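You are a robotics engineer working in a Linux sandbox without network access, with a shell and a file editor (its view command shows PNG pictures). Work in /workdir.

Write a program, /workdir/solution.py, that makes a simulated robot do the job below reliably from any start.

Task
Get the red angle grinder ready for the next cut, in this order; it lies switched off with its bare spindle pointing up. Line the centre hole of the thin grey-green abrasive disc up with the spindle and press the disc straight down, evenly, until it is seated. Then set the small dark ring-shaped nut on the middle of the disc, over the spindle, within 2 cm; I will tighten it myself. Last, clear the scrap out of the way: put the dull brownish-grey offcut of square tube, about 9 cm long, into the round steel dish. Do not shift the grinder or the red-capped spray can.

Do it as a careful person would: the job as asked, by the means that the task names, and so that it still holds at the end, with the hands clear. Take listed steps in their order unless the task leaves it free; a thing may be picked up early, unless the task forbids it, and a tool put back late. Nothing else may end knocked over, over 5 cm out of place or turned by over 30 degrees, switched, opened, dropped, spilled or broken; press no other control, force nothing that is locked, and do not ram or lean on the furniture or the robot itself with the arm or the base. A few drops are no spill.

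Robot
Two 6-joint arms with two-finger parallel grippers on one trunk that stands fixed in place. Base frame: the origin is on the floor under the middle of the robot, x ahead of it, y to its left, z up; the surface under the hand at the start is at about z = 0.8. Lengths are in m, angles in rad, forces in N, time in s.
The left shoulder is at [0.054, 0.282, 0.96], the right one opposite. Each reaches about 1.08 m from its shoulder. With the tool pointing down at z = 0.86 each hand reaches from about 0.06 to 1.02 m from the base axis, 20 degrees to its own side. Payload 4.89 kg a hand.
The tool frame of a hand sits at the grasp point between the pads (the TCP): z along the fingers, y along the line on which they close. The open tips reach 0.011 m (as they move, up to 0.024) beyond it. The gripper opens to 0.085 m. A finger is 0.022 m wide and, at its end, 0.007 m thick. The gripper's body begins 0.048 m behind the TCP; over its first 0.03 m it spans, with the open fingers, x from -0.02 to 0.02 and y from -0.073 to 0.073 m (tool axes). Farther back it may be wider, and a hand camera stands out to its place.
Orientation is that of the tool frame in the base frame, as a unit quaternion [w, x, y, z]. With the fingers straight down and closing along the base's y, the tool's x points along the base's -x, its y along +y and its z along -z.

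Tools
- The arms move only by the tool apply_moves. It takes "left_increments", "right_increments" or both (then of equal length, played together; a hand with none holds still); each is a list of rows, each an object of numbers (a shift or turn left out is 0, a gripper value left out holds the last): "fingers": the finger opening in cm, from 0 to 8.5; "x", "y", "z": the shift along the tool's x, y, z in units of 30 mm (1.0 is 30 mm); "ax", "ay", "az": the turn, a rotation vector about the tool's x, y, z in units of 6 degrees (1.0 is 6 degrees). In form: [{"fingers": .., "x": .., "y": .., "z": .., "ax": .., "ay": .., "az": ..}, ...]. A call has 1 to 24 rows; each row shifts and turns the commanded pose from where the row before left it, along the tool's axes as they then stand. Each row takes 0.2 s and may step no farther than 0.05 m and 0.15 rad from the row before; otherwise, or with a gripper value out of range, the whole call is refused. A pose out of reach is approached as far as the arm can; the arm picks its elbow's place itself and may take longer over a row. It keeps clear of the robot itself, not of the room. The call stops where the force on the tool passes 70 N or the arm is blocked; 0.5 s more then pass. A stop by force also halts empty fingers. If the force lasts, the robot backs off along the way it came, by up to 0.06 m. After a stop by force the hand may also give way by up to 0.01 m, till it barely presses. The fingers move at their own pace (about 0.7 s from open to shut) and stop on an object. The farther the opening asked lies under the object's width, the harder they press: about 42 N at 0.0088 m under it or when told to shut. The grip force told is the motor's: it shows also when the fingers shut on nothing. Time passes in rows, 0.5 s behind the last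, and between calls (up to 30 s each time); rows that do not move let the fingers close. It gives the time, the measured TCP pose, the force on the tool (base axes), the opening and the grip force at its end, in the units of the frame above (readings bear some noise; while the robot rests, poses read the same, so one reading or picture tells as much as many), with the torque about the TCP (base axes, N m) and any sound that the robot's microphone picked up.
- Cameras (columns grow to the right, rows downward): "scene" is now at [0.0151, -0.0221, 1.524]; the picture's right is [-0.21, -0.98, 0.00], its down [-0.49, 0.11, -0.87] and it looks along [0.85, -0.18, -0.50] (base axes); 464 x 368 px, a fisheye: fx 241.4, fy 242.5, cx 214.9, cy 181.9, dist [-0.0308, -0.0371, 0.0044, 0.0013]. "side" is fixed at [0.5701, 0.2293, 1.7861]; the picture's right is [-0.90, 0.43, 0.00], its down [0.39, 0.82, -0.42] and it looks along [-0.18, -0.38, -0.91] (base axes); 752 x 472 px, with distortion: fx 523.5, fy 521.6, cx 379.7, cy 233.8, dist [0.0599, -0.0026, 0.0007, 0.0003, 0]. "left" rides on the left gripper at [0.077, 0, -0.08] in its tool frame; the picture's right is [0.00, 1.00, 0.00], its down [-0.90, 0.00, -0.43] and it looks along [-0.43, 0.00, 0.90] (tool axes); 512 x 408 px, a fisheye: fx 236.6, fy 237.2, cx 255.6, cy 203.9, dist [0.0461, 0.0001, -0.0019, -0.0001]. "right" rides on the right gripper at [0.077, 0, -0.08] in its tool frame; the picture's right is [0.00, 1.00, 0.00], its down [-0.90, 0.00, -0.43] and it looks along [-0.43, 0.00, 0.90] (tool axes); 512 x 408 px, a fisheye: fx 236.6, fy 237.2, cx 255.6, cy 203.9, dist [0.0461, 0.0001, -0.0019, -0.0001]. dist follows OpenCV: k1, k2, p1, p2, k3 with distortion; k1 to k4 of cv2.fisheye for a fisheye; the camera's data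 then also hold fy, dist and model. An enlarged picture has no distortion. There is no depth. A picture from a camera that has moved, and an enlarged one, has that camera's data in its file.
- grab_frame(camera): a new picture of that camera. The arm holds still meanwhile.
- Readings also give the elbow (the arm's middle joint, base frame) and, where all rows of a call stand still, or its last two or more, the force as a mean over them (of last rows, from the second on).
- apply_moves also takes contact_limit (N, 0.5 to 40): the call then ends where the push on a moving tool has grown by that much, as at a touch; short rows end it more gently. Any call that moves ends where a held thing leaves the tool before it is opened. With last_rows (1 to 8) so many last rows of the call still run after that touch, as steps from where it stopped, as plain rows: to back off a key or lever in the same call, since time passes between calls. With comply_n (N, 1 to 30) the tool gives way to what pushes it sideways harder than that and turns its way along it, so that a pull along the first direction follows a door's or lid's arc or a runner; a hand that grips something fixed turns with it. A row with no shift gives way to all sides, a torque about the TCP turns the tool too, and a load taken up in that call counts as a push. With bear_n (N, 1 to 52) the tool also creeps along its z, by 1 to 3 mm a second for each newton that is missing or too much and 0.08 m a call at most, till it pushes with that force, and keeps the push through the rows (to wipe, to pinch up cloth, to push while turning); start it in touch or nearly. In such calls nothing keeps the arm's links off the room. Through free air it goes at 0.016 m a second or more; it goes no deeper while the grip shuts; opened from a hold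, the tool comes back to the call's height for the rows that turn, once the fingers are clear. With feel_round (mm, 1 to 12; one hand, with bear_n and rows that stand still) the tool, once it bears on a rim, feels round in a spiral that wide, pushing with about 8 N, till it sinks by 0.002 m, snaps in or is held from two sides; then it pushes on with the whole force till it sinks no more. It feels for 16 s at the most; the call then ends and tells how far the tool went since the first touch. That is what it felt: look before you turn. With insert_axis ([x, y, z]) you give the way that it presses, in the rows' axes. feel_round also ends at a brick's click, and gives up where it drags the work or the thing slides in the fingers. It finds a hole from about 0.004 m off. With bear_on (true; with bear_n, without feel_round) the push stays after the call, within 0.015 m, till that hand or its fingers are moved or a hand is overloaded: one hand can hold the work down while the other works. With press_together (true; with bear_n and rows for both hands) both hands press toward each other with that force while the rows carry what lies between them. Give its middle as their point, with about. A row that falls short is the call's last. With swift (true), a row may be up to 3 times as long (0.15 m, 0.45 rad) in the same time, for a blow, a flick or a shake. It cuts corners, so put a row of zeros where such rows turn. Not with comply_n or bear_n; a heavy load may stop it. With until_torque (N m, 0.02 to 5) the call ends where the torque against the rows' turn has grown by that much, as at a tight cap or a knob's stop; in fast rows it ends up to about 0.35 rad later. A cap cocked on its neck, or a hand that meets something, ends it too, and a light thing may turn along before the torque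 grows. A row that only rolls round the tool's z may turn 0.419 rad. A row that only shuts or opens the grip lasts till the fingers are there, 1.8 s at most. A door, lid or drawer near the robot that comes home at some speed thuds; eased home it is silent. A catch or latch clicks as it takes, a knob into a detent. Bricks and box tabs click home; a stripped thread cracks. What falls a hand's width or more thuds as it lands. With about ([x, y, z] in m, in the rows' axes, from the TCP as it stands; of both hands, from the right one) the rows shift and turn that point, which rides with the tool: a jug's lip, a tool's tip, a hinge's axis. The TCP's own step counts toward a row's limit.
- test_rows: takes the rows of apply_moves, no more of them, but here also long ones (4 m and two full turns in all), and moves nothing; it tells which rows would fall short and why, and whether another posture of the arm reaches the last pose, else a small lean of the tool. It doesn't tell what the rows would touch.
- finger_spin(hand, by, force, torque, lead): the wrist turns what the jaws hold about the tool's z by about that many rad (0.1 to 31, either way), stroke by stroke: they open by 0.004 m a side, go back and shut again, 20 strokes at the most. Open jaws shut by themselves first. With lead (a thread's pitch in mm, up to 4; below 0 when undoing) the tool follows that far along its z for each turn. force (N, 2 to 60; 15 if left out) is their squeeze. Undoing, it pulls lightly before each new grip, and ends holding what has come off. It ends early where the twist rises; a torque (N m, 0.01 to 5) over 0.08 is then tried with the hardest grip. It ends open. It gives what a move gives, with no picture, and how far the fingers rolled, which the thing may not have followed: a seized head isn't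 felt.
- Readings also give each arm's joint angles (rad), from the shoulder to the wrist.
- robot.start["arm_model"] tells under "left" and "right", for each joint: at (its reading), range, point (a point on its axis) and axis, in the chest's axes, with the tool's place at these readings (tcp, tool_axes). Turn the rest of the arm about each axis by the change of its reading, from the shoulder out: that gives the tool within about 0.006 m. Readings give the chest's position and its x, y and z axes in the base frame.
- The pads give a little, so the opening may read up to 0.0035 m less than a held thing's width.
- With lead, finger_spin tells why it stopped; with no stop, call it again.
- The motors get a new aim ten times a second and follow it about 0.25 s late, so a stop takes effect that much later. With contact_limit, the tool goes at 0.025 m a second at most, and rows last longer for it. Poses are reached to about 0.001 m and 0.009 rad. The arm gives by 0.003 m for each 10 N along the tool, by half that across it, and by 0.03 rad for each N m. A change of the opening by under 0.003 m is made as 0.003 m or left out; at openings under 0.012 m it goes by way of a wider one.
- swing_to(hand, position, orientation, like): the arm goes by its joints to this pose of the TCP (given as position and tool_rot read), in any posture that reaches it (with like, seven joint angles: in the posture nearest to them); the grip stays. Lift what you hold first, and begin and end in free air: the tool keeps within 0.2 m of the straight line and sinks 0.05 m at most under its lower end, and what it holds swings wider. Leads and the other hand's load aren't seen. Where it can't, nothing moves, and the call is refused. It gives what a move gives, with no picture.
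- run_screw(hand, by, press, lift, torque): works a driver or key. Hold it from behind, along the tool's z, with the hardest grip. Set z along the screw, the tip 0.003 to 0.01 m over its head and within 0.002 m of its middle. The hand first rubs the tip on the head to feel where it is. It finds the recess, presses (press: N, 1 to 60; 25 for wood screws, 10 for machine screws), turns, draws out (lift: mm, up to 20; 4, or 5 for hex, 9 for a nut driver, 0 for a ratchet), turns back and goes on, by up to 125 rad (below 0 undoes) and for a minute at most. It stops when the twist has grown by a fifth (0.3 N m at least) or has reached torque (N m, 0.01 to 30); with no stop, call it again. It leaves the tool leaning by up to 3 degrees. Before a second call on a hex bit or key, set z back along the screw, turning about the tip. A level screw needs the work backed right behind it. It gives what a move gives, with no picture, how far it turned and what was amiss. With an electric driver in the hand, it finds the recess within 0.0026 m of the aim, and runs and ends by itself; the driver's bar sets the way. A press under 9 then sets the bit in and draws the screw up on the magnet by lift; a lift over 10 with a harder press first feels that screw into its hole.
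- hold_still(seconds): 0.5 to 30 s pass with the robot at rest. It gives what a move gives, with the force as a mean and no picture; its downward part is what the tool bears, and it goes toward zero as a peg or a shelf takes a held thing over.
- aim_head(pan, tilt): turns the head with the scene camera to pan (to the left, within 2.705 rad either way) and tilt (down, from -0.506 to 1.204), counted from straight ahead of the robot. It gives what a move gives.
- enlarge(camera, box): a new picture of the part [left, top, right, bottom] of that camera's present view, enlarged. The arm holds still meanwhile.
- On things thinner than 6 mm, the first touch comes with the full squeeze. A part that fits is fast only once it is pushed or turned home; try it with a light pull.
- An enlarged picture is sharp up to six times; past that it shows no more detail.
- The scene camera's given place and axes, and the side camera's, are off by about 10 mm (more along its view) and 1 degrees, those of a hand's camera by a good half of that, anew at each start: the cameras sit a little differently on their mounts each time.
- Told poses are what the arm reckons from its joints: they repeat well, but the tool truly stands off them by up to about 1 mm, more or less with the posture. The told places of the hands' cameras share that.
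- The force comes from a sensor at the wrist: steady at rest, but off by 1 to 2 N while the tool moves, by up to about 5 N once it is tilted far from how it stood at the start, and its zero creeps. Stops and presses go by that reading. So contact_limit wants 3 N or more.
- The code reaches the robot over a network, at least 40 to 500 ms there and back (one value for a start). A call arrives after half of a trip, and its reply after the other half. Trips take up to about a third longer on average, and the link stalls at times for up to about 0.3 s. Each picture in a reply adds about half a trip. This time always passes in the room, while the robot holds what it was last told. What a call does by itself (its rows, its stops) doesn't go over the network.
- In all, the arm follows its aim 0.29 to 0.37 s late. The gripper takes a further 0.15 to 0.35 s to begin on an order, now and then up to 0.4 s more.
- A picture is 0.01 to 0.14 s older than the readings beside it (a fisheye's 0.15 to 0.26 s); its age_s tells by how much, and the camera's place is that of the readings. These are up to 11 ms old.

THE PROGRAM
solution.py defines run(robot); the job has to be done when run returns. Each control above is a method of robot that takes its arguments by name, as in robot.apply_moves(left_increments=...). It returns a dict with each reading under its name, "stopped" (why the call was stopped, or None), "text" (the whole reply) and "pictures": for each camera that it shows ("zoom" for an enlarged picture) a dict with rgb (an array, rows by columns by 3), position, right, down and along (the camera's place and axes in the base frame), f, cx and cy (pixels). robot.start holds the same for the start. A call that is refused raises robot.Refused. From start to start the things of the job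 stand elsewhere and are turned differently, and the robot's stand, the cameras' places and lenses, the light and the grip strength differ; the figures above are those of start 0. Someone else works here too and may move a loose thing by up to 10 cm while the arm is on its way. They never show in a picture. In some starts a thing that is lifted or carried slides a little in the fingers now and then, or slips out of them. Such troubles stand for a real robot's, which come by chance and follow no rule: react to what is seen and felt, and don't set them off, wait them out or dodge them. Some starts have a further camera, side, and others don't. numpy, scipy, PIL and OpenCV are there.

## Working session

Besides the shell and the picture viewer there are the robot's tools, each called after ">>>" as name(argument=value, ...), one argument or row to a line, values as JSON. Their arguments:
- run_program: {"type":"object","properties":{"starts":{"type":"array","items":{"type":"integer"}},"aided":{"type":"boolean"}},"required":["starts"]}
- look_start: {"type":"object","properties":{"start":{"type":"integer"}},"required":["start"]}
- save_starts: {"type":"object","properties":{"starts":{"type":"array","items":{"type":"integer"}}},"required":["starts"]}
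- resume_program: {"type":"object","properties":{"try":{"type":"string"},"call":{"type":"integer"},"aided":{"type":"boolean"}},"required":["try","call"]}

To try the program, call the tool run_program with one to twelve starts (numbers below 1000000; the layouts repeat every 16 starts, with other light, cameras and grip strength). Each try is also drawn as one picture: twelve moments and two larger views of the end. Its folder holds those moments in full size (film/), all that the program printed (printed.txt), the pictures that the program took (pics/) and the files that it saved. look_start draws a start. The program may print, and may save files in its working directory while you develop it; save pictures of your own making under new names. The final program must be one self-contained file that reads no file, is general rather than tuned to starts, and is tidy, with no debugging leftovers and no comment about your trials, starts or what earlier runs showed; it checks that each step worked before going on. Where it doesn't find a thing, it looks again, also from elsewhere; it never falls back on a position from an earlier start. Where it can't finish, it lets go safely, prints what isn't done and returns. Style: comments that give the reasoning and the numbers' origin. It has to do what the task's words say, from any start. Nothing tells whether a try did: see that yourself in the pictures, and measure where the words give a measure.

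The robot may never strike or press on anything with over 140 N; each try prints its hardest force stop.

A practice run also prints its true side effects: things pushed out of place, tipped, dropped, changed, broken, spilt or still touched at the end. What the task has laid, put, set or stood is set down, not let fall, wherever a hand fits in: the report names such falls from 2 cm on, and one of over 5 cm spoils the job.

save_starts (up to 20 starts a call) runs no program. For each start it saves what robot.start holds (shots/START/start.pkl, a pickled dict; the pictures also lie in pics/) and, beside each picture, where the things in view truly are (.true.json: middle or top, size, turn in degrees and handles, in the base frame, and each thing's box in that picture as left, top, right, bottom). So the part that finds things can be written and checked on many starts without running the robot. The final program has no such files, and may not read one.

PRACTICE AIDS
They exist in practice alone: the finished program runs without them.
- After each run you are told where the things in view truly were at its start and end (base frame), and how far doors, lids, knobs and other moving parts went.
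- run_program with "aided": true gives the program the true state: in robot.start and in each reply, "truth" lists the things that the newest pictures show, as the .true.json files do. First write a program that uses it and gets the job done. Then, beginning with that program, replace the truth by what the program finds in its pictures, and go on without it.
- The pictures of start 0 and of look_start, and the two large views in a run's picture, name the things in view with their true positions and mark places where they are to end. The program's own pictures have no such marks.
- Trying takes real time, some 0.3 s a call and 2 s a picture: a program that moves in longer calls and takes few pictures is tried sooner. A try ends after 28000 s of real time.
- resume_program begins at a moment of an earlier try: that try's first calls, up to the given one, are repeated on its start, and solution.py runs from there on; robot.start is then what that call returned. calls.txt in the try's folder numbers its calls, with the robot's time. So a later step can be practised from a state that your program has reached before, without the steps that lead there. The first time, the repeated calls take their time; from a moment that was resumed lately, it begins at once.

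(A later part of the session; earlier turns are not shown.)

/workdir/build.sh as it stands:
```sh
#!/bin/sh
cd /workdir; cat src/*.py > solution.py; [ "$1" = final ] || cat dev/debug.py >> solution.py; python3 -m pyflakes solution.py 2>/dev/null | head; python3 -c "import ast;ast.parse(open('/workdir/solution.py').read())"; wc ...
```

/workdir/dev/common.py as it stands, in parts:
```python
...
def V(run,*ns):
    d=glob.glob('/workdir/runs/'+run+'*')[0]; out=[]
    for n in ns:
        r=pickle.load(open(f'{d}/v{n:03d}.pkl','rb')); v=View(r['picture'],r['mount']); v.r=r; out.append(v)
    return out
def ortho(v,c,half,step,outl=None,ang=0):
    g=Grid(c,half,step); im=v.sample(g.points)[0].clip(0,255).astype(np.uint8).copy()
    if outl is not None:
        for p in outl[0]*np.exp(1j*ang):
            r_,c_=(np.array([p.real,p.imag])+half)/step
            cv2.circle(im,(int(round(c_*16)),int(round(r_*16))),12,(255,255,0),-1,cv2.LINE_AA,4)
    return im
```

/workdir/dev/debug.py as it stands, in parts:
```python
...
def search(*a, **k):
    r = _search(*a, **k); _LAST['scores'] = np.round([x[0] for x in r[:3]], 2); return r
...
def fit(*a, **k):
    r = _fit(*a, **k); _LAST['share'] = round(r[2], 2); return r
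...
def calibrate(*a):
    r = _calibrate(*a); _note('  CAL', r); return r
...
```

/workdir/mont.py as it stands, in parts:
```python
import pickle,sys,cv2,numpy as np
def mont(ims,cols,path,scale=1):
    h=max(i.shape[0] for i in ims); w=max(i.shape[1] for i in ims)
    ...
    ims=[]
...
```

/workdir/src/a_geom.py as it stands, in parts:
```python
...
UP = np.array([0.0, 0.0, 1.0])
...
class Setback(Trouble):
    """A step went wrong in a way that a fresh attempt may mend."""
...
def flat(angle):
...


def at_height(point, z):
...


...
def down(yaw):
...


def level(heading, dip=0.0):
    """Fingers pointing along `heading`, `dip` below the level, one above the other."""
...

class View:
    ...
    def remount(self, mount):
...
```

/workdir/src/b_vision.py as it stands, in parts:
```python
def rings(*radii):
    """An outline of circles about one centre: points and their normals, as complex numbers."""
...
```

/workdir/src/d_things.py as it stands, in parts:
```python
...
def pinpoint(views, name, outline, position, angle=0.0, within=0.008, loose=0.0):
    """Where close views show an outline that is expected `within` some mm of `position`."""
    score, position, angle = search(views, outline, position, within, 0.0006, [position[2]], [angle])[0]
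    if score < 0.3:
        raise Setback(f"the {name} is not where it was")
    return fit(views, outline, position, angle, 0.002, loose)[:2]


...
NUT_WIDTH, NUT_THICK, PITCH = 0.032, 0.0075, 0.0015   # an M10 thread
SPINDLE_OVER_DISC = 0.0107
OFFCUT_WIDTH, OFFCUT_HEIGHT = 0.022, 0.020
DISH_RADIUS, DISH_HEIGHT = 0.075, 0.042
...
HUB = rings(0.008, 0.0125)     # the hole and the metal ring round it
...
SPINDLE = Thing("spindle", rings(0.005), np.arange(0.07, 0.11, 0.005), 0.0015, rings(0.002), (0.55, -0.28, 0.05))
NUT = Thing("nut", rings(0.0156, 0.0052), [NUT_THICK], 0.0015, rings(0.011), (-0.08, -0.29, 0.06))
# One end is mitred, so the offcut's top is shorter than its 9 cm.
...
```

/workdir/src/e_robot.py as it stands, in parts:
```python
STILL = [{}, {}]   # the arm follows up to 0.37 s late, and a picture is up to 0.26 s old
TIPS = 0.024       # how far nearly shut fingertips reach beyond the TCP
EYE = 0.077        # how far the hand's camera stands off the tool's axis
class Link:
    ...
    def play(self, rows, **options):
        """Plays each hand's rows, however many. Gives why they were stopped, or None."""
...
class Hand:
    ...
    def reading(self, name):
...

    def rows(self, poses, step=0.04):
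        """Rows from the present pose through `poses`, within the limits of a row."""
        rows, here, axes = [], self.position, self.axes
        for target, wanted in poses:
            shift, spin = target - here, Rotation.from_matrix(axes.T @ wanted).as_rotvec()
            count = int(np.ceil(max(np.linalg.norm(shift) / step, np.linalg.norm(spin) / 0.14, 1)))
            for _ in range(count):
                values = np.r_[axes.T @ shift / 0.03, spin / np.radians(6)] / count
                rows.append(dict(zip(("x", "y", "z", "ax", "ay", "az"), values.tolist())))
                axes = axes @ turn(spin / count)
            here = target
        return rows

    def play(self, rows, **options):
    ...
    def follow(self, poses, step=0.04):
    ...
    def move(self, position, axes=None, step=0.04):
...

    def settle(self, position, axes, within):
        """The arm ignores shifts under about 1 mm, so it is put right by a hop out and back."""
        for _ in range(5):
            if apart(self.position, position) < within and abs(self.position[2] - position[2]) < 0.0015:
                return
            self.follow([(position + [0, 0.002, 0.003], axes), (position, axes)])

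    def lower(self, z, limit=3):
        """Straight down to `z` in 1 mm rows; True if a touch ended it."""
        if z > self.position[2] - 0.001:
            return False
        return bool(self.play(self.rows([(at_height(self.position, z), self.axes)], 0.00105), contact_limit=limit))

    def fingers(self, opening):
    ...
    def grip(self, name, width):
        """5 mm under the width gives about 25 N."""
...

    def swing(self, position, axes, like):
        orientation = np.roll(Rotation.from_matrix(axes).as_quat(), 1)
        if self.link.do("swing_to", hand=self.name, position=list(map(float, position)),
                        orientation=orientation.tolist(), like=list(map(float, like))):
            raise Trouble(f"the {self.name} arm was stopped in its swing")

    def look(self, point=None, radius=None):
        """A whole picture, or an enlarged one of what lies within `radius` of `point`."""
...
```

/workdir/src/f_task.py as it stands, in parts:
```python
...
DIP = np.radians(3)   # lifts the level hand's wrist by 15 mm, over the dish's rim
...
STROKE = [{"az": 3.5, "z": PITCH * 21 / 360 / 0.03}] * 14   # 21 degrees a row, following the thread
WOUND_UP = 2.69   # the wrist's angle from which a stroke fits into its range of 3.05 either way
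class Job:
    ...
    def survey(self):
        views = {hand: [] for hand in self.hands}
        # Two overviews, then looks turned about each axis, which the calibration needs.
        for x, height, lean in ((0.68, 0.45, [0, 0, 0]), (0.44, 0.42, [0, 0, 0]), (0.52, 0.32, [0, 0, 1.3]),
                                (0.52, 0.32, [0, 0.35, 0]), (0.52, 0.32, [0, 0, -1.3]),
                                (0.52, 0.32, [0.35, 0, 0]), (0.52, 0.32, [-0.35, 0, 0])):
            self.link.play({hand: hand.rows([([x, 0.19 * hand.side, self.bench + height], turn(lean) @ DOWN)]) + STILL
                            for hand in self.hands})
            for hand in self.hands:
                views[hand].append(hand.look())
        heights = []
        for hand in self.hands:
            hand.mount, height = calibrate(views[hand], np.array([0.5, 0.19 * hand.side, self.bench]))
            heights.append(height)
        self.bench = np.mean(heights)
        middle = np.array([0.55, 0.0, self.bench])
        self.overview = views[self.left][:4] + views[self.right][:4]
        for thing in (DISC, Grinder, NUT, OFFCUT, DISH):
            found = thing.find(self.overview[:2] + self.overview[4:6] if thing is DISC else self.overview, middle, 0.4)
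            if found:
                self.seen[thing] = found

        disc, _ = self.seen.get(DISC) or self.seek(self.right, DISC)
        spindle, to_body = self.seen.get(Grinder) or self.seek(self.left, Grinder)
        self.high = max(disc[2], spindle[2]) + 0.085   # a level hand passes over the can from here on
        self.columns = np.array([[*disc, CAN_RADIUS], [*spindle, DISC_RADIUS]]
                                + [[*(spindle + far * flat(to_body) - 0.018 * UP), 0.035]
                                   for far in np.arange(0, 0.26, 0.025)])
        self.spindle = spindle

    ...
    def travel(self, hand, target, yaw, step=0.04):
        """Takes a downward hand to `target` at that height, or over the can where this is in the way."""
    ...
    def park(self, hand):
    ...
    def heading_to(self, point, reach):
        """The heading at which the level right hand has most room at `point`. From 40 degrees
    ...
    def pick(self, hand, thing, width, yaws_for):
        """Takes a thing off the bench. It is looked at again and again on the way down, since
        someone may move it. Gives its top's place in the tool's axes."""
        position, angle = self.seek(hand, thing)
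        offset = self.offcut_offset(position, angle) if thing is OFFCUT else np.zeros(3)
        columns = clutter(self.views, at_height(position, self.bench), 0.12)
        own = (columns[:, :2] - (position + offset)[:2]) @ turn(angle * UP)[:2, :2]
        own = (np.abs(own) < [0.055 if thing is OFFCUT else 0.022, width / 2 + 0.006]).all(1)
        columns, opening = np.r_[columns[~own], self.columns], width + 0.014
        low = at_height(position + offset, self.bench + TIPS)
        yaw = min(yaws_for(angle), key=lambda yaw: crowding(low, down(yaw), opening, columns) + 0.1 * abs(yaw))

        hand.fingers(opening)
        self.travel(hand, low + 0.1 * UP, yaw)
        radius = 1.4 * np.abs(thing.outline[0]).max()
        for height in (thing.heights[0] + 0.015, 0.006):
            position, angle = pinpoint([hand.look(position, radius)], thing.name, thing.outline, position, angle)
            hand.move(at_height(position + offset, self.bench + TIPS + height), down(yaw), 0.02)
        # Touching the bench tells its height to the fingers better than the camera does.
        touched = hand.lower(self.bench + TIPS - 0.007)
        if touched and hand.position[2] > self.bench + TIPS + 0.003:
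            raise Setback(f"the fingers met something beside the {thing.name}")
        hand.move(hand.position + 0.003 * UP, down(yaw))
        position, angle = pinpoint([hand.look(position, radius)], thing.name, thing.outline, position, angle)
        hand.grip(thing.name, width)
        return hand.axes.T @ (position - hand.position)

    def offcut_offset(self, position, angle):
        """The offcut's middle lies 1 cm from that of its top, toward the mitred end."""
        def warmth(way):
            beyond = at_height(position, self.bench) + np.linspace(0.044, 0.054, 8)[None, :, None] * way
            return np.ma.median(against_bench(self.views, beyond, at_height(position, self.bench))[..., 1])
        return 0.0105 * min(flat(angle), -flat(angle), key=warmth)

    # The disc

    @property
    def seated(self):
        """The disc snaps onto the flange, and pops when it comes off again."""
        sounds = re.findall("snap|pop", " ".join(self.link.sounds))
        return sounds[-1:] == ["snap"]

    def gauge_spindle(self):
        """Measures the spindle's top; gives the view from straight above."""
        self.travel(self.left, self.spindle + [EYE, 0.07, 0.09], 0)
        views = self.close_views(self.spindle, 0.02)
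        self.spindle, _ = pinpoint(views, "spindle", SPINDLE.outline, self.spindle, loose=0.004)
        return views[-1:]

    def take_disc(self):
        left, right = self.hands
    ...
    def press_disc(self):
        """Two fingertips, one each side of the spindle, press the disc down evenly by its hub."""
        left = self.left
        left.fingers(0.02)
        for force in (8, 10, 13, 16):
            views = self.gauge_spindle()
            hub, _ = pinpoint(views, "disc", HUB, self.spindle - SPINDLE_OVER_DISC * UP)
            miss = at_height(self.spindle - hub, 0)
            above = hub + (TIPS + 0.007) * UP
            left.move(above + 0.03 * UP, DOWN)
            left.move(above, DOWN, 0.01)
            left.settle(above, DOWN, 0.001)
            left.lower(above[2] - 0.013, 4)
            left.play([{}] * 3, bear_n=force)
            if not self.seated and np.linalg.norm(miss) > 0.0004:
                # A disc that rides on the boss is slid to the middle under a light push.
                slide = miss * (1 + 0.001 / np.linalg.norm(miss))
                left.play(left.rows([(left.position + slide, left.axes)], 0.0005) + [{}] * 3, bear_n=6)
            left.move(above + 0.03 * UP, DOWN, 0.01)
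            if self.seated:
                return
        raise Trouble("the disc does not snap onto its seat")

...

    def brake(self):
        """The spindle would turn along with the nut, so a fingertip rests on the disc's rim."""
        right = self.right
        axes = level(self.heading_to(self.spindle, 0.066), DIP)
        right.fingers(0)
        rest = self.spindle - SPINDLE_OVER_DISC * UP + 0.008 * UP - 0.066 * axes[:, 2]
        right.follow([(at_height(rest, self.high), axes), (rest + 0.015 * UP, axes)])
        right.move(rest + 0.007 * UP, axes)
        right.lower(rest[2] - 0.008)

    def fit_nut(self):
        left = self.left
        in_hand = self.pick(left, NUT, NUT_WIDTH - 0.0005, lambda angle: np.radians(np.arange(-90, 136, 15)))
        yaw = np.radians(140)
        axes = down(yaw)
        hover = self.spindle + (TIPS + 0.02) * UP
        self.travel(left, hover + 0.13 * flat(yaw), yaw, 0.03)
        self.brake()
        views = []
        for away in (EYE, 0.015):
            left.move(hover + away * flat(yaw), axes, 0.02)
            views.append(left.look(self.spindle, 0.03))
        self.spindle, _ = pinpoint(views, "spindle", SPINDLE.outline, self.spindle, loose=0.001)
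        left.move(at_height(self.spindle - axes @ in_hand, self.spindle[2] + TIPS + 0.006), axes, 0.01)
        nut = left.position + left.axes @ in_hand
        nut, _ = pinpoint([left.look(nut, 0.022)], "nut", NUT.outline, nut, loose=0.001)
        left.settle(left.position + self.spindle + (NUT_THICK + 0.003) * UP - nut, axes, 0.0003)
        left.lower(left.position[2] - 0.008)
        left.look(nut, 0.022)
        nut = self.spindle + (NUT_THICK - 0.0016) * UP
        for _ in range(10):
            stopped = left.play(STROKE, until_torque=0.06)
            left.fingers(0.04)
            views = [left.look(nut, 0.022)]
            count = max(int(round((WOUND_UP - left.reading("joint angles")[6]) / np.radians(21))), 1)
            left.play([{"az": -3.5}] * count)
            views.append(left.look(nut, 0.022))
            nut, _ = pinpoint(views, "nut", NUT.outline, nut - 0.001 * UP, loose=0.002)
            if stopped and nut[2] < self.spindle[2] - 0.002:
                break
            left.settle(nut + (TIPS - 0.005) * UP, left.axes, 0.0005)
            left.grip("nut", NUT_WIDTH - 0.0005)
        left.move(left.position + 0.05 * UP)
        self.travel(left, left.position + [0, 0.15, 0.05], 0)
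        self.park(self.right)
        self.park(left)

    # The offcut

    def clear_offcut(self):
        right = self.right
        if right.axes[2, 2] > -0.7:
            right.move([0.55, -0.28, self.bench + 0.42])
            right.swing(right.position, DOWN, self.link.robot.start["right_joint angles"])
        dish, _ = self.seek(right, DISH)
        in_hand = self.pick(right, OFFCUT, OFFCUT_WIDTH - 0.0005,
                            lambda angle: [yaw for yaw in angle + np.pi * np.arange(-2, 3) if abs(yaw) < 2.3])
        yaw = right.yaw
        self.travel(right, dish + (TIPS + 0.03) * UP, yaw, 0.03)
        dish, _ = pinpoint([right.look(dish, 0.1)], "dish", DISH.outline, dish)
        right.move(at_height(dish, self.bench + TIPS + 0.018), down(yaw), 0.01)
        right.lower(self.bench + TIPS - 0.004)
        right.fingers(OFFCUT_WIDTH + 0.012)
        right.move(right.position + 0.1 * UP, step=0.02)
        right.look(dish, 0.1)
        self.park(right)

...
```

```bash
cd /workdir; cat > dev/lg.sh <<'E'
#!/bin/sh
# lg.sh RUN FROM_PATTERN TO_PATTERN
sed -n "/$2/,/${3:-NEVER}/p" /workdir/runs/$1*/log.txt | sed -e 's/stopped in row \([0-9]*\) ([a-z]* hand): /STOP\1 /' -e 's/the force on the tool changed by as much as was asked; the/touch/' -e 's/ J56 \[[^]]*\]//' -e 's/, / /g' -e 's/  */ /g' -e "s/{'contact_limit': \(.\)}/cl\1/" -e 's/guess \[[^]]*\] //'| cut -c1-170
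E
chmod +x dev/lg.sh; dev/lg.sh 016 "#41 " "#13[0-9] "
```

```text
#41 79.5 put_disc_on_spindle:695 L n10 [0.5703 0.1275 0.9892] F [-0.3 1.2 0.1] op 0.0853 
 PIN put_disc_on_spindle:697 disc [18] -> [0.4913 0.1269 0.9055] 6 [0.63] 0.81 TRUE [0.491 0.127 0.905] 3
 PIN put_disc_on_spindle:704 disc [19] -> [0.4913 0.1276 0.9055] -7 [0.7] 0.65 TRUE [0.491 0.127 0.905] 3
#44 81.3 put_disc_on_spindle:708 R n2 [0.4807 0.0651 0.9082] F [-1.3 -0.6 2.6] op 0.002 
 PIN put_disc_on_spindle:704 disc [20] -> [0.4929 0.1271 0.9052] -2 [0.7] 0.53 TRUE [0.493 0.126 0.904] 4
#46 86.7 put_disc_on_spindle:701 R n22 [0.4811 0.0657 0.8862] F [-0.8 -1.4 2.5] op 0.002 cl3 
 PIN put_disc_on_spindle:704 disc [21] -> [0.4936 0.1279 0.8832] 4 [0.7] 0.71 TRUE [0.493 0.127 0.883] 4
#48 88.2 put_disc_on_spindle:708 R n2 [0.4812 0.0654 0.886] F [-1.0 -1.3 2.5] op 0.002 
#49 89.5 put_disc_on_spindle:708 R n2 [0.4803 0.0648 0.8869] F [-0.9 -0.9 2.7] op 0.002 
#50 90.7 put_disc_on_spindle:708 R n2 [0.4813 0.0649 0.8857] F [-0.9 -1.7 2.3] op 0.002 
 PIN put_disc_on_spindle:704 disc [22] -> [0.4934 0.1266 0.8827] -6 [0.71] 0.69 TRUE [0.493 0.126 0.882] 3
#52 92.7 put_disc_on_spindle:709 R n5 [0.4805 0.0647 0.8828] F [-2.3 -2.9 2.0] op 0.002 cl3 STOP5 touch 
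#53 94.0 put_disc_on_spindle:710 R n1 [0.4813 0.065 0.8835] F [-1.1 -0.9 2.6] op 0.0159 
#54 95.8 put_disc_on_spindle:711 R n5 [0.4763 0.0408 0.8845] F [-0.4 -1.1 2.5] op 0.0159 
#55 97.3 put_disc_on_spindle:712 L n4 [0.5694 0.2781 1.0188] F [-0.3 0.8 -0.4] op 0.0853 
#56 99.3 rise:593 R n6 [0.476 0.0406 1.0853] F [-1.4 -1.3 2.7] op 0.0159 
#57 101.8 park:609 R n9 [0.5206 -0.2998 1.1147] F [-0.1 -2.1 2.4] op 0.0159 
#58 103.6 press_disc:718 L n1 [0.5697 0.2776 1.0186] F [-0.4 0.5 -0.4] op 0.02 
#59 105.6 travel:604 L n6 [0.5696 0.196 0.9795] F [-0.3 0.3 0.0] op 0.02 
#60 106.5 close_views:585 L n1 [0.5702 0.1971 0.9796] F [-0.3 0.0 -0.1] op 0.02 
#62 108.3 close_views:585 L n4 [0.5686 0.0563 0.98] F [-1.0 -0.1 -0.4] op 0.02 
#64 109.6 close_views:585 L n2 [0.5693 0.1271 0.9795] F [-0.2 0.2 0.2] op 0.02 
 PIN gauge_spindle:669 spindle [23 24 25] -> [0.4922 0.1263 0.8888] 1 [0.7] 0.56 TRUE [0.492 0.125 0.875] [0.0 0.02 1.0]
 PIN press_disc:721 disc [25] -> [0.4928 0.1267 0.8781] -2 [0.71] 0.74 TRUE [0.492 0.125 0.877] 1
#66 111.3 press_disc:724 L n3 [0.4931 0.1275 0.9388] F [0.1 0.7 0.0] op 0.02 
#67 112.7 press_disc:725 L n3 [0.4929 0.1268 0.9092] F [0.1 0.2 -0.2] op 0.02 
#68 115.3 press_disc:727 L n13 [0.493 0.127 0.9017] F [-0.1 0.8 0.4] op 0.02 cl4 STOP9 touch c 
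#69 116.6 press_disc:728 L n3 [0.4931 0.1259 0.9012] F [-3.4 0.0 9.2] op 0.02 {'bear_n': 8} ['heard: snap']
#70 118.2 press_disc:733 L n4 [0.4925 0.1269 0.9352] F [-0.4 -0.4 -1.3] op 0.02 
#71 120.0 seek:570 L n5 [0.4924 0.1282 1.1001] F [0.0 0.1 -0.9] op 0.02 
#72 121.7 seek:573 L n5 [0.5798 0.0494 1.0999] F [0.1 -0.1 -0.2] op 0.02 
#74 123.8 seek:573 L n5 [0.6688 -0.0096 1.0991] F [0.0 0.5 -1.0] op 0.02 
#76 125.7 seek:573 L n5 [0.5795 -0.0701 1.1008] F [-0.2 0.8 -0.6] op 0.02 
 FIND nut [26 27 28] -> [ 0.5498 -0.0097 0.8072] -9 [0.82 0.3 0.27] 0.45 TRUE [0.55 -0.01 0.804] 0
#78 127.5 pick:635 L n1 [0.5797 -0.07 1.1009] F [0.1 0.9 -0.7] op 0.0461 
#79 129.9 travel:604 L n8 [0.5497 -0.0102 0.9242] F [0.3 0.4 -0.1] op 0.0461 
 PIN pick:639 nut [29] -> [ 0.5507 -0.0087 0.8072] 6 [0.69] 0.99 TRUE [0.55 -0.01 0.804] 0
#81 131.8 pick:640 L n4 [0.5513 -0.0089 0.8452] F [-0.2 0.4 0.8] op 0.0461 
 PIN pick:639 nut [30] -> [ 0.5508 -0.009 0.8072] -10 [0.66] 1.0 TRUE [0.55 -0.01 0.804] 0
#83 133.0 pick:640 L n1 [0.5512 -0.0088 0.8303] F [-0.1 0.1 0.4] op 0.0461 
#84 136.1 pick:642 L n13 [0.551 -0.0087 0.8211] F [0.6 1.0 0.3] op 0.0461 cl3 STOP12 touch 
#85 137.1 pick:645 L n1 [0.5511 -0.0086 0.8243] F [0.1 0.5 -0.1] op 0.0461 
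 PIN pick:646 nut [31] -> [ 0.5513 -0.0092 0.8072] -26 [0.6] 0.99 TRUE [0.55 -0.01 0.804] 0
#87 139.3 pick:647 L n1 [0.5511 -0.0086 0.8243] F [0.0 0.4 -0.5] op 0.0319 
#88 144.7 travel:604 L n23 [0.3936 0.2099 0.9329] F [-0.2 0.8 -0.1] op 0.0319 
#89 146.2 brake:751 R n1 [0.5206 -0.2996 1.1149] F [-0.7 -1.7 3.0] op 0.0 
#90 150.0 brake:753 R n15 [0.4673 0.0657 0.9043] F [-1.1 -1.6 2.8] op 0.0 
#91 151.0 brake:754 R n1 [0.4677 0.0649 0.8978] F [-1.0 -1.8 2.7] op 0.0 
#92 153.3 brake:755 R n16 [0.4677 0.0648 0.8911] F [-1.4 -1.7 2.5] op 0.0 cl3 STOP9 touch 
#93 154.7 fit_nut:767 L n3 [0.4333 0.1754 0.9328] F [0.2 0.6 -0.2] op 0.0319 
#95 156.5 fit_nut:767 L n4 [0.4815 0.1367 0.9325] F [0.0 0.6 -1.2] op 0.0319 
 PIN fit_nut:769 spindle [32 33] -> [0.4919 0.1253 0.8909] -2 [0.62] 0.69 TRUE [0.492 0.125 0.875] [0.0 0.02 1.0]
#97 157.9 fit_nut:770 L n2 [0.4905 0.1244 0.9212] F [-0.1 0.6 -0.6] op 0.0319 
 PIN fit_nut:772 nut [34] -> [0.4905 0.1243 0.9042] -16 [0.36] 0.92 TRUE [0.492 0.124 0.901] 0
#99 159.3 fit_nut:773 L n2 [0.4926 0.1256 0.9188] F [0.2 0.7 -0.2] op 0.0319 
#100 160.5 fit_nut:773 L n2 [0.4918 0.1259 0.9185] F [0.2 0.5 0.0] op 0.0319 
#101 161.7 fit_nut:773 L n2 [0.4923 0.1248 0.9179] F [0.7 0.2 -0.6] op 0.0319 
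#102 162.8 fit_nut:773 L n2 [0.4916 0.1261 0.9186] F [-0.3 0.3 -0.1] op 0.0319 
#103 164.0 fit_nut:773 L n2 [0.4914 0.125 0.9183] F [0.4 1.0 -0.4] op 0.0319 
#104 166.4 fit_nut:774 L n8 [0.4912 0.125 0.9119] F [-0.8 0.7 -0.3] op 0.0319 cl3 STOP8 touch c 
#106 170.1 fit_nut:778 L n14 [0.4913 0.1249 0.9114] F [-1.0 -0.6 3.1] op 0.0319 {'until_torque': 0.06} 
#107 171.9 fit_nut:779 L n1 [0.4913 0.1249 0.9114] F [0.0 -0.1 0.5] op 0.04 
#109 175.6 fit_nut:782 L n14 [0.4919 0.1249 0.9105] F [0.1 -0.1 -0.5] op 0.04 
 PIN fit_nut:784 nut [36 37] -> [0.4921 0.1257 0.8967] -11 [0.44] 0.69 TRUE [0.492 0.126 0.891] 1
#111 177.1 fit_nut:787 L n2 [0.4918 0.1261 0.9161] F [-0.2 0.1 -0.3] op 0.04 
#112 178.2 fit_nut:787 L n2 [0.4928 0.1253 0.9153] F [0.0 0.4 -0.2] op 0.04 
#113 179.4 fit_nut:787 L n2 [0.4918 0.1258 0.9161] F [0.1 0.7 -0.7] op 0.04 
#114 181.6 fit_nut:788 L n1 [0.492 0.1254 0.9177] F [0.9 -0.6 4.8] op 0.0273 
#115 183.3 rise:593 L n5 [0.4912 0.1258 1.0835] F [0.2 0.4 -0.5] op 0.0267 
#116 185.1 rise:593 R n5 [0.4678 0.0645 1.085] F [-0.9 -1.8 3.1] op 0.0 
#117 187.9 park:609 R n10 [0.5194 -0.2997 1.1145] F [-1.3 -1.4 1.9] op 0.0 
#118 188.9 seek:570 L n1 [0.4915 0.1256 1.1003] F [-0.2 -0.6 -0.8] op 0.0267 
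#119 193.7 seek:573 L n20 [0.5797 0.0501 1.0997] F [-0.1 0.4 -0.9] op 0.0267 
#121 195.6 seek:573 L n5 [0.6696 -0.01 1.0995] F [0.1 0.1 0.1] op 0.0267 
#123 197.6 seek:573 L n5 [0.5794 -0.0697 1.1004] F [0.2 0.5 -0.7] op 0.0267 
 FIND nut [38 39 40] -> None None [0.29 0.28 0.28] 0.69 TRUE [0.492 0.126 0.891] 1
#125 199.1 seek:570 L n1 [0.5796 -0.0697 1.1002] F [-0.2 0.7 -0.7] op 0.0267 
#126 201.3 seek:573 L n7 [0.4489 0.0591 1.0997] F [0.9 0.3 -0.2] op 0.0267 
#128 203.2 seek:573 L n5 [0.5402 0.0005 1.0998] F [0.4 0.3 -0.7] op 0.0267 
#130 205.2 seek:573 L n5 [0.4502 -0.0596 1.1] F [0.5 0.2 -1.6] op 0.0267 
```

```bash
cd /workdir/dev; python3 - <<'E'
from common import *
ims=[]
vs=V('016',32,33,34,35,36,37)
P=[[0.4919,0.1253,0.8909]]*2+[[0.4905,0.1243,0.9042],[0.4912,0.125,0.896],[0.4921,0.1257,0.8967],[0.4921,0.1257,0.8967]]
for v,p,o in zip(vs,P,[SPINDLE.outline]*2+[NUT.outline]*4):
    ims.append(ortho(v,np.array(p),0.02,0.0001,o))
mont(ims,3,'/tmp/v.png')
E
```

```text
(no output)
```

View /tmp/v.png

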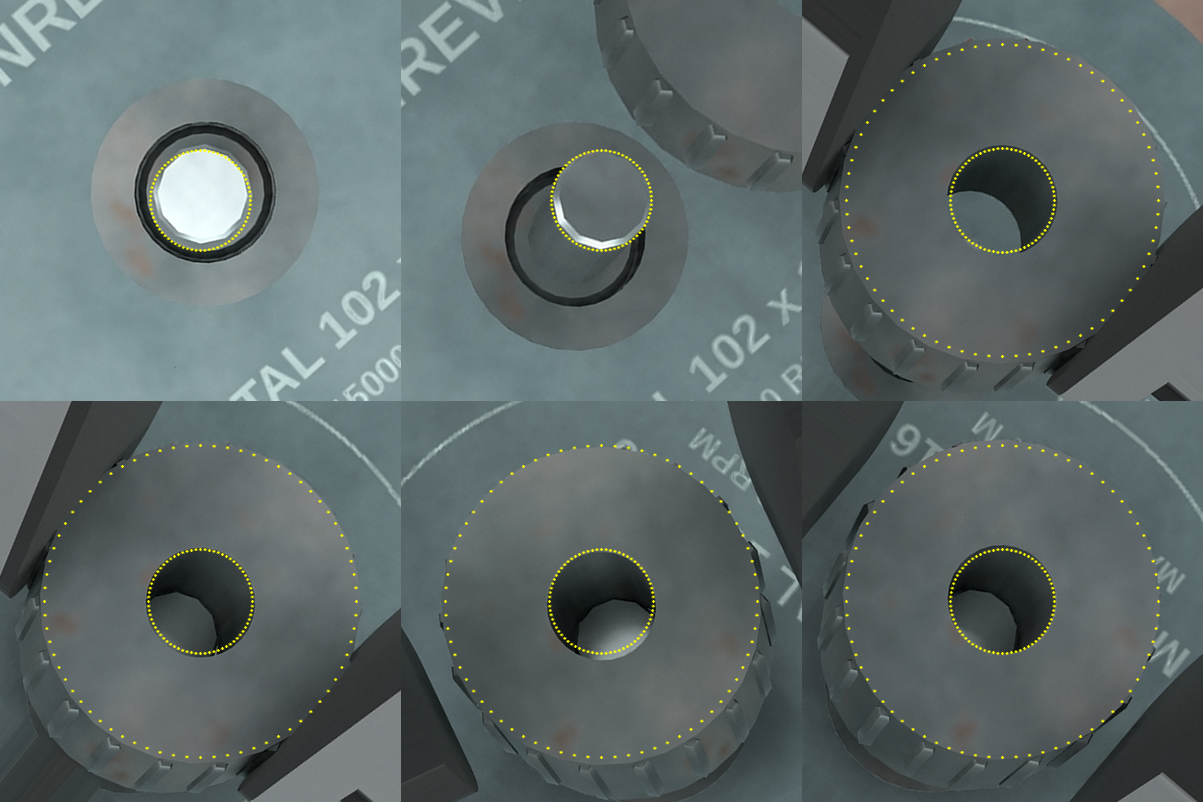

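```bash
cd /workdir/dev; python3 - <<'E'
from common import *
vs=V('016',29,30,31,34,35,36,37)
P=[[0.551,-0.009,0.809]]*3+[[0.4905,0.1243,0.9042],[0.4912,0.125,0.896],[0.4921,0.1257,0.8967],[0.4921,0.1257,0.8967]]
for r in (0.0156,0.0158,0.016,0.0162):
    print(r)
    for v,p in zip(vs,P):
        a=fit([v],rings(r,0.0052),np.array(p),0,0.002,0.01); a=fit([v],rings(r,0.0052),a[0],0,0.001,0.01); print('  ',a[0],round(a[2],2),v.r['tool'][0],search([v],rings(r,0.0052),a[0],0.001,0.0006,[a[0][2]])[0][0])
v=vs[0]
for d in ([0.025,0.025,0],[-0.025,0.025,0],[0.025,-0.025,0],[-0.025,-0.025,0]): print(search([v],NUT.outline,np.array(P[0])+d,0.008,0.0006,[0.809])[0][0])
for n in (32,33,25):
  for z in (0.879,0.880,0.881):
    print(n,pinpoint(V('016',n),'h',HUB,np.array([0.492,0.1255,z]))[0])
print(pinpoint(V('016',32,33),'h',HUB,np.array([0.492,0.1255,0.88]),loose=0.003)[0],pinpoint(V('016',23,24,25),'h',HUB,np.array([0.492,0.1255,0.88]),loose=0.003)[0])
E
```

```text
0.0156
   [ 0.5483 -0.0088  0.8138] 0.92 [ 0.5497 -0.0102  0.9242] 0.6866532564163208
   [ 0.5482 -0.009   0.8115] 0.93 [ 0.5513 -0.0089  0.8452] 0.6708598732948303
   [ 0.5482 -0.0093  0.8112] 0.97 [ 0.5511 -0.0086  0.8243] 0.6468002200126648
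   [0.4929 0.1225 0.9082] 0.7 [0.4905 0.1244 0.9212] 0.35971564054489136
   [0.4929 0.1238 0.8986] 0.87 [0.4912 0.125  0.9119] 0.45923978090286255
   [0.4941 0.1265 0.899 ] 0.65 [0.4913 0.1249 0.9114] 0.4264882206916809
   [0.4932 0.1246 0.8989] 0.72 [0.4919 0.1249 0.9105] 0.4467136859893799
0.0158
   [ 0.5492 -0.0088  0.8112] 0.59 [ 0.5497 -0.0102  0.9242] 0.6872266530990601
   [ 0.5491 -0.009   0.81  ] 0.44 [ 0.5513 -0.0089  0.8452] 0.6729745268821716
   [ 0.5491 -0.0093  0.81  ] 0.47 [ 0.5511 -0.0086  0.8243] 0.6502622365951538
   [0.4924 0.123  0.9073] 0.59 [0.4905 0.1244 0.9212] 0.36150693893432617
   [0.4921 0.1243 0.8974] 0.44 [0.4912 0.125  0.9119] 0.4538719654083252
   [0.4933 0.126  0.8978] 0.55 [0.4913 0.1249 0.9114] 0.42374715209007263
   [0.4925 0.1252 0.8978] 0.53 [0.4919 0.1249 0.9105] 0.44765138626098633
0.016
   [ 0.5501 -0.0088  0.8087] 0.41 [ 0.5497 -0.0102  0.9242] 0.6832404136657715
   [ 0.55   -0.009   0.8085] 0.44 [ 0.5513 -0.0089  0.8452] 0.6731374263763428
   [ 0.55   -0.0093  0.8088] 0.47 [ 0.5511 -0.0086  0.8243] 0.6524358987808228
   [0.4917 0.1234 0.9063] 0.49 [0.4905 0.1244 0.9212] 0.368703156709671
   [0.4914 0.1249 0.8961] 0.42 [0.4912 0.125  0.9119] 0.4570295214653015
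   [0.4927 0.1256 0.8967] 0.49 [0.4913 0.1249 0.9114] 0.42210960388183594
   [0.4919 0.1257 0.8967] 0.52 [0.4919 0.1249 0.9105] 0.45480120182037354
0.0162
   [ 0.5511 -0.0087  0.8062] 0.42 [ 0.5497 -0.0102  0.9242] 0.684332013130188
   [ 0.5509 -0.009   0.807 ] 0.46 [ 0.5513 -0.0089  0.8452] 0.6713842153549194
   [ 0.5509 -0.0092  0.8076] 0.47 [ 0.5511 -0.0086  0.8243] 0.6492010951042175
   [0.4906 0.1242 0.9044] 0.42 [0.4905 0.1244 0.9212] 0.36566781997680664
   [0.4907 0.1255 0.8949] 0.42 [0.4912 0.125  0.9119] 0.4422263205051422
   [0.4921 0.1252 0.8958] 0.53 [0.4913 0.1249 0.9114] 0.4123404026031494
   [0.4913 0.1263 0.8958] 0.47 [0.4919 0.1249 0.9105] 0.45233237743377686
0.06640185
0.04549526
0.053482078
0.045344397
32 [0.4912 0.1252 0.879 ]
32 [0.4912 0.1253 0.88  ]
32 [0.4914 0.1252 0.881 ]
33 [0.4912 0.1255 0.879 ]
33 [0.4916 0.1254 0.88  ]
33 [0.4919 0.1253 0.881 ]
25 [0.4929 0.1267 0.879 ]
25 [0.4929 0.1266 0.88  ]
25 [0.4931 0.1266 0.881 ]
[0.4913 0.1254 0.8791] [0.4923 0.1257 0.8785]
```

```bash
cd /workdir; python3 - <<'E'
s=open('/workdir/src/d_things.py').read()
s=s.replace('rings(0.0156, 0.0052)','rings(NUT_WIDTH / 2, 0.0053)').replace('if score < 0.3:','if score < 0.22:')
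s=s.replace('''SPINDLE_OVER_DISC = 0.0107
''','''SPINDLE_OVER_DISC, LEAD_IN = 0.0107, 0.0016   # a loose nut sinks onto the spindle by the lead-in
''')
open('/workdir/src/d_things.py','w').write(s)

s=open('/workdir/src/e_robot.py').read()
a=s.index('    def settle('); b=s.index('    def lower(')
s=s[:a]+'''    def settle(self, position, axes, within):
        """The arm ignores shifts under about 1 mm and lands some 0.4 mm off at random, so it hops
        out and back till it lands well. Shrinking corrections average the random part out."""
        for hop in range(1, 9):
            miss = position - self.position
            if np.hypot(*miss[:2]) < within and abs(miss[2]) < 0.001:
                return
            aim = self.position + miss / hop
            self.follow([(aim + [0, 0.002, 0.003], axes), (aim, axes)])

'''+s[b:]
s=s.replace('''    def rows(self, poses''','''    @property
    def tips(self):
        """The fingertips' height in a downward hand; they draw back as the fingers open."""
        return self.position[2] - np.interp(self.reading("opening"), [0.02, 0.032, 0.046, 0.085],
                                            [TIPS, 0.0234, 0.022, 0.011])

    def rows(self, poses''')
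s=s.replace('''    def swing(self''','''    def lower_sight(self, by):
        """Makes the camera see all things lower `by` so much."""
        self.mount = self.mount + np.r_[self.lens_on_tool[1].T @ [0, 0, by], 0, 0, 0]

    def swing(self''')
open('/workdir/src/e_robot.py','w').write(s)

s=open('/workdir/src/f_task.py').read()
s=s.replace('''        heights = []
        for hand in self.hands:
            hand.mount, height = calibrate(views[hand], np.array([0.5, 0.19 * hand.side, self.bench]))
            heights.append(height)
        self.bench = np.mean(heights)
''','''        heights = {}
        for hand in self.hands:
            hand.mount, heights[hand] = calibrate(views[hand], np.array([0.5, 0.19 * hand.side, self.bench]))
        self.bench = np.mean(list(heights.values()))
        for hand in self.hands:
            hand.lower_sight(heights[hand] - self.bench)
            for view in views[hand]:
                view.remount(hand.mount)
''')
a=s.index('        # Touching the bench tells'); b=s.index('    def offcut_offset')
s=s[:a]+'''        # The fingers feel the bench's height better than the cameras see it, and put these right.
        if hand.lower(self.bench + TIPS - 0.008):
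            error = self.bench - hand.tips
            if abs(error) > 0.004:
                raise Setback(f"the fingers met something beside the {thing.name}")
            self.bench, position = self.bench - error, position - error * UP
            for each in self.hands:
                each.lower_sight(error)
        hand.move(at_height(hand.position, self.bench + TIPS + 0.001), down(yaw))
        position, angle = pinpoint([hand.look(position, radius)], thing.name, thing.outline, position, angle)
        hand.grip(thing.name, width)
        return hand.axes.T @ (position - hand.position)

'''+s[b:]
s=s.replace('''            left.play([{}] * 3, bear_n=force)
''','''            self.hub = at_height(hub, left.tips)
            left.play([{}] * 3, bear_n=force)
''')
a=s.index('    def brake(self):'); b=s.index('    # The offcut')
s=s[:a]+'''    def brake(self):
        """The spindle would turn along with the nut, so a fingertip rests on the disc's rim."""
        right = self.right
        axes = level(self.heading_to(self.hub, 0.066), DIP)
        right.fingers(0)
        rest = self.hub + 0.012 * UP - 0.066 * axes[:, 2]
        right.follow([(at_height(rest, self.high), axes), (rest + 0.015 * UP, axes)])
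        right.move(rest + 0.005 * UP, axes)
        right.play(STILL)
        free = right.reading("contact_force")[2]
        right.lower(rest[2] - 0.006)
        for _ in range(8):
            if right.reading("contact_force")[2] - free > 2.2:
                return
            right.play(right.rows([(right.position - 0.001 * UP, right.axes)]) + STILL)
        raise Setback("the right hand does not feel the disc")

    def put_nut_on_spindle(self):
        left = self.left
        in_hand = self.pick(left, NUT, NUT_WIDTH, lambda angle: np.radians(np.arange(-90, 136, 15)))
        yaw = np.radians(140)
        axes = down(yaw)
        hover = self.hub + (SPINDLE_OVER_DISC + TIPS + 0.02) * UP
        self.travel(left, hover + 0.13 * flat(yaw), yaw, 0.03)
        self.brake()
        views = []
        for away in (EYE, 0.02):
            left.move(hover + away * flat(yaw), axes, 0.02)
            views.append(left.look(self.hub, 0.02))
        self.hub, _ = pinpoint(views, "disc", HUB, self.hub, loose=0.001)
        resting = self.hub + (SPINDLE_OVER_DISC + NUT_THICK) * UP   # the nut's top when it sits on the spindle's
        left.move(resting + 0.004 * UP - axes @ in_hand, axes, 0.01)
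        for _ in range(3):
            nut = left.position + left.axes @ in_hand
            nut, _ = pinpoint([left.look(nut, 0.022)], "nut", NUT.outline, nut, loose=0.002)
            in_hand = left.axes.T @ (nut - left.position)
            left.settle(left.position + resting + 0.003 * UP - nut, axes, 0.0003)
            left.lower(left.position[2] - 0.007)
            if (left.position + left.axes @ in_hand)[2] < resting[2] - LEAD_IN / 2:
                break
            left.move(left.position + 0.004 * UP, axes)
        return resting - LEAD_IN * UP

    def run_nut_down(self, nut):
        left = self.left
        stopped = False
        for _ in range(12):
            left.fingers(0.04)
            # Looks from opposite sides give the nut's place on the wrist's true axis.
            views = [left.look(nut, 0.022)]
            if left.reading("joint angles")[6] > 0:
                left.play([{"az": 3.5}] * 9)
                views.append(left.look(nut, 0.022))
            else:
                left.play([{"az": -3.5}] * 9)
                views.append(left.look(nut, 0.022))
            nut, _ = pinpoint(views, "nut", NUT.outline, nut, loose=0.003)
            if stopped and nut[2] - self.hub[2] < NUT_THICK + 0.001:
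                return
            count = int(round((WOUND_UP - left.reading("joint angles")[6]) / np.radians(21)))
            if count > 0:
                left.play([{"az": -3.5}] * count)
            left.settle(nut + (TIPS - 0.0058) * UP, down(left.yaw), 0.0005)
            left.grip("nut", NUT_WIDTH)
            stopped = left.play(STROKE, until_torque=0.06)
            nut = nut - 0.001 * UP

    def fit_nut(self):
        left = self.left
        self.run_nut_down(self.put_nut_on_spindle())
        left.move(left.position + 0.05 * UP)
        self.travel(left, left.position + [0, 0.15, 0.05], 0)
        self.park(self.right)
        self.park(left)

'''+s[b:]
s=s.replace("OFFCUT_WIDTH - 0.0005","OFFCUT_WIDTH")
open('/workdir/src/f_task.py','w').write(s)
E
./build.sh
```

```text
952 solution.py
```

>>> run_program(
  starts=[1],
  aided=true,
)

```text
start 1: the program ran to its end; ended at 381 s after 257 calls; force stops 0; side effects: none; picture: runs/017_start1/film.png
truly, at the start (base frame, m): grinder spindle middle [0.492, 0.125, 0.875], turned to -0.0 degrees (shut 0.0, open 360.0); knurled flange nut middle [0.55, -0.01, 0.804], turned 90.0 degrees; spare abrasive disc middle [0.67, -0.15, 1.0], turned 90.0 degrees; dull tube offcut middle [0.4, -0.064, 0.81], turned 90.0 degrees; steel parts dish middle [0.38, -0.25, 0.821], turned 90.0 degrees; lid middle [0.67, -0.15, 0.973], turned 90.0 degrees; spindle lock button middle [0.524, 0.123, 0.842], slid to -0.0 (shut 0.0, open 0.004); angle grinder middle [0.371, 0.131, 0.834], turned -3.0 degrees; grinder switch middle [0.394, 0.163, 0.83], slid to 0.0 (shut 0.0, open 0.013); spray can middle [0.67, -0.15, 0.889], turned 90.0 degrees; tape measure middle [0.521, -0.268, 0.818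], turned 113.0 degrees; earth clamp middle [0.727, -0.435, 0.909], turned 96.0 degrees
truly, at the end (base frame, m): grinder spindle middle [0.492, 0.129, 0.875], turned to -3240.7 degrees (shut 0.0, open 360.0); knurled flange nut middle [0.492, 0.13, 0.89], turned -52.0 degrees; spare abrasive disc middle [0.492, 0.129, 0.877], turned 137.0 degrees; dull tube offcut middle [0.4, -0.064, 0.81], turned 90.0 degrees; steel parts dish middle [0.38, -0.25, 0.821], turned 90.0 degrees; lid middle [0.67, -0.15, 0.973], turned 90.0 degrees; marked wedge middle [0.665, 0.269, 0.838], turned 152.0 degrees; welded chair frame middle [0.726, 0.226, 0.813], turned 138.0 degrees; tape measure middle [0.521, -0.268, 0.818], turned 113.0 degrees; tape hook middle [0.568, -0.294, 0.818], slid to -0.0 (shut 0.0, open 1.0); spray can middle [0.67, -0.15, 0.889], turned 90.0 degrees; spindle lock button middle [0.524, 0.128, 0.842], slid to -0.0 (shut 0.0, open 0.004); earth clamp middle [0.727, -0.435, 0.909], turned 96.0 degrees; earth clamp lever middle [0.733, -0.483, 0.926], turned to -0.3 degrees (shut -4.0, open 36.0); wrist strap middle [0.494, -0.156, 0.803]; long square tube middle [0.932, 0.129, 0.837], turned 152.0 degrees
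truly, parts that move: grinder spindle turns from 0 (shut) to 360 (open) degrees: -0 at the start, -3241.2 to 0.6 on the way, -3240.7 at the end; spindle lock button slides from 0 (shut) to 4 (open) mm: -0 at the start, -0 to -0 on the way, -0 at the end; grinder switch slides from 0 (shut) to 13 (open) mm: 0 at the start, 0 to 0 on the way, -0 at the end; earth clamp lever turns from -4 (shut) to 36 (open) degrees: -0.3 at the start, -0.3 to -0.3 on the way, -0.3 at the end; tape lock slides from 0 (shut) to 12 (open) mm: 0 at the start, 0 to 0 on the way, 0 at the end; tape hook slides from 0 (shut) to 1000 (open) mm: -0 at the start, -0 to -0 on the way, -0 at the end; mains switch turns from 0 (shut) to 90 (open) degrees: 90 at the start, 90 to 90 on the way, 90 at the end; long tube tail turns from -30 (shut) to 90 (open) degrees: -0 at the start, -0 to -0 on the way, -0 at the end
Trying again: the nut has slipped out of the fingers.
n persist
    return step()
  File "solution.py", line 837, in fit_nut
    self.run_nut_down(self.put_nut_on_spindle())
                      ~~~~~~~~~~~~~~~~~~~~~~~^^
  File "solution.py", line 787, in put_nut_on_spindle
    in_hand = self.pick(left, NUT, NUT_WIDTH, lambda angle: np.radians(np.arange(-90, 136, 15)))
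  File "solution.py", line 642, in pick
    position, angle = self.seek(hand, thing)
                      ~~~~~~~~~^^^^^^^^^^^^^
  File "solution.py", line 595, in seek
    raise Trouble(f"the {thing.name} is nowhere to be seen")
<run_path>.Trouble: the nut is nowhere to be seen
```

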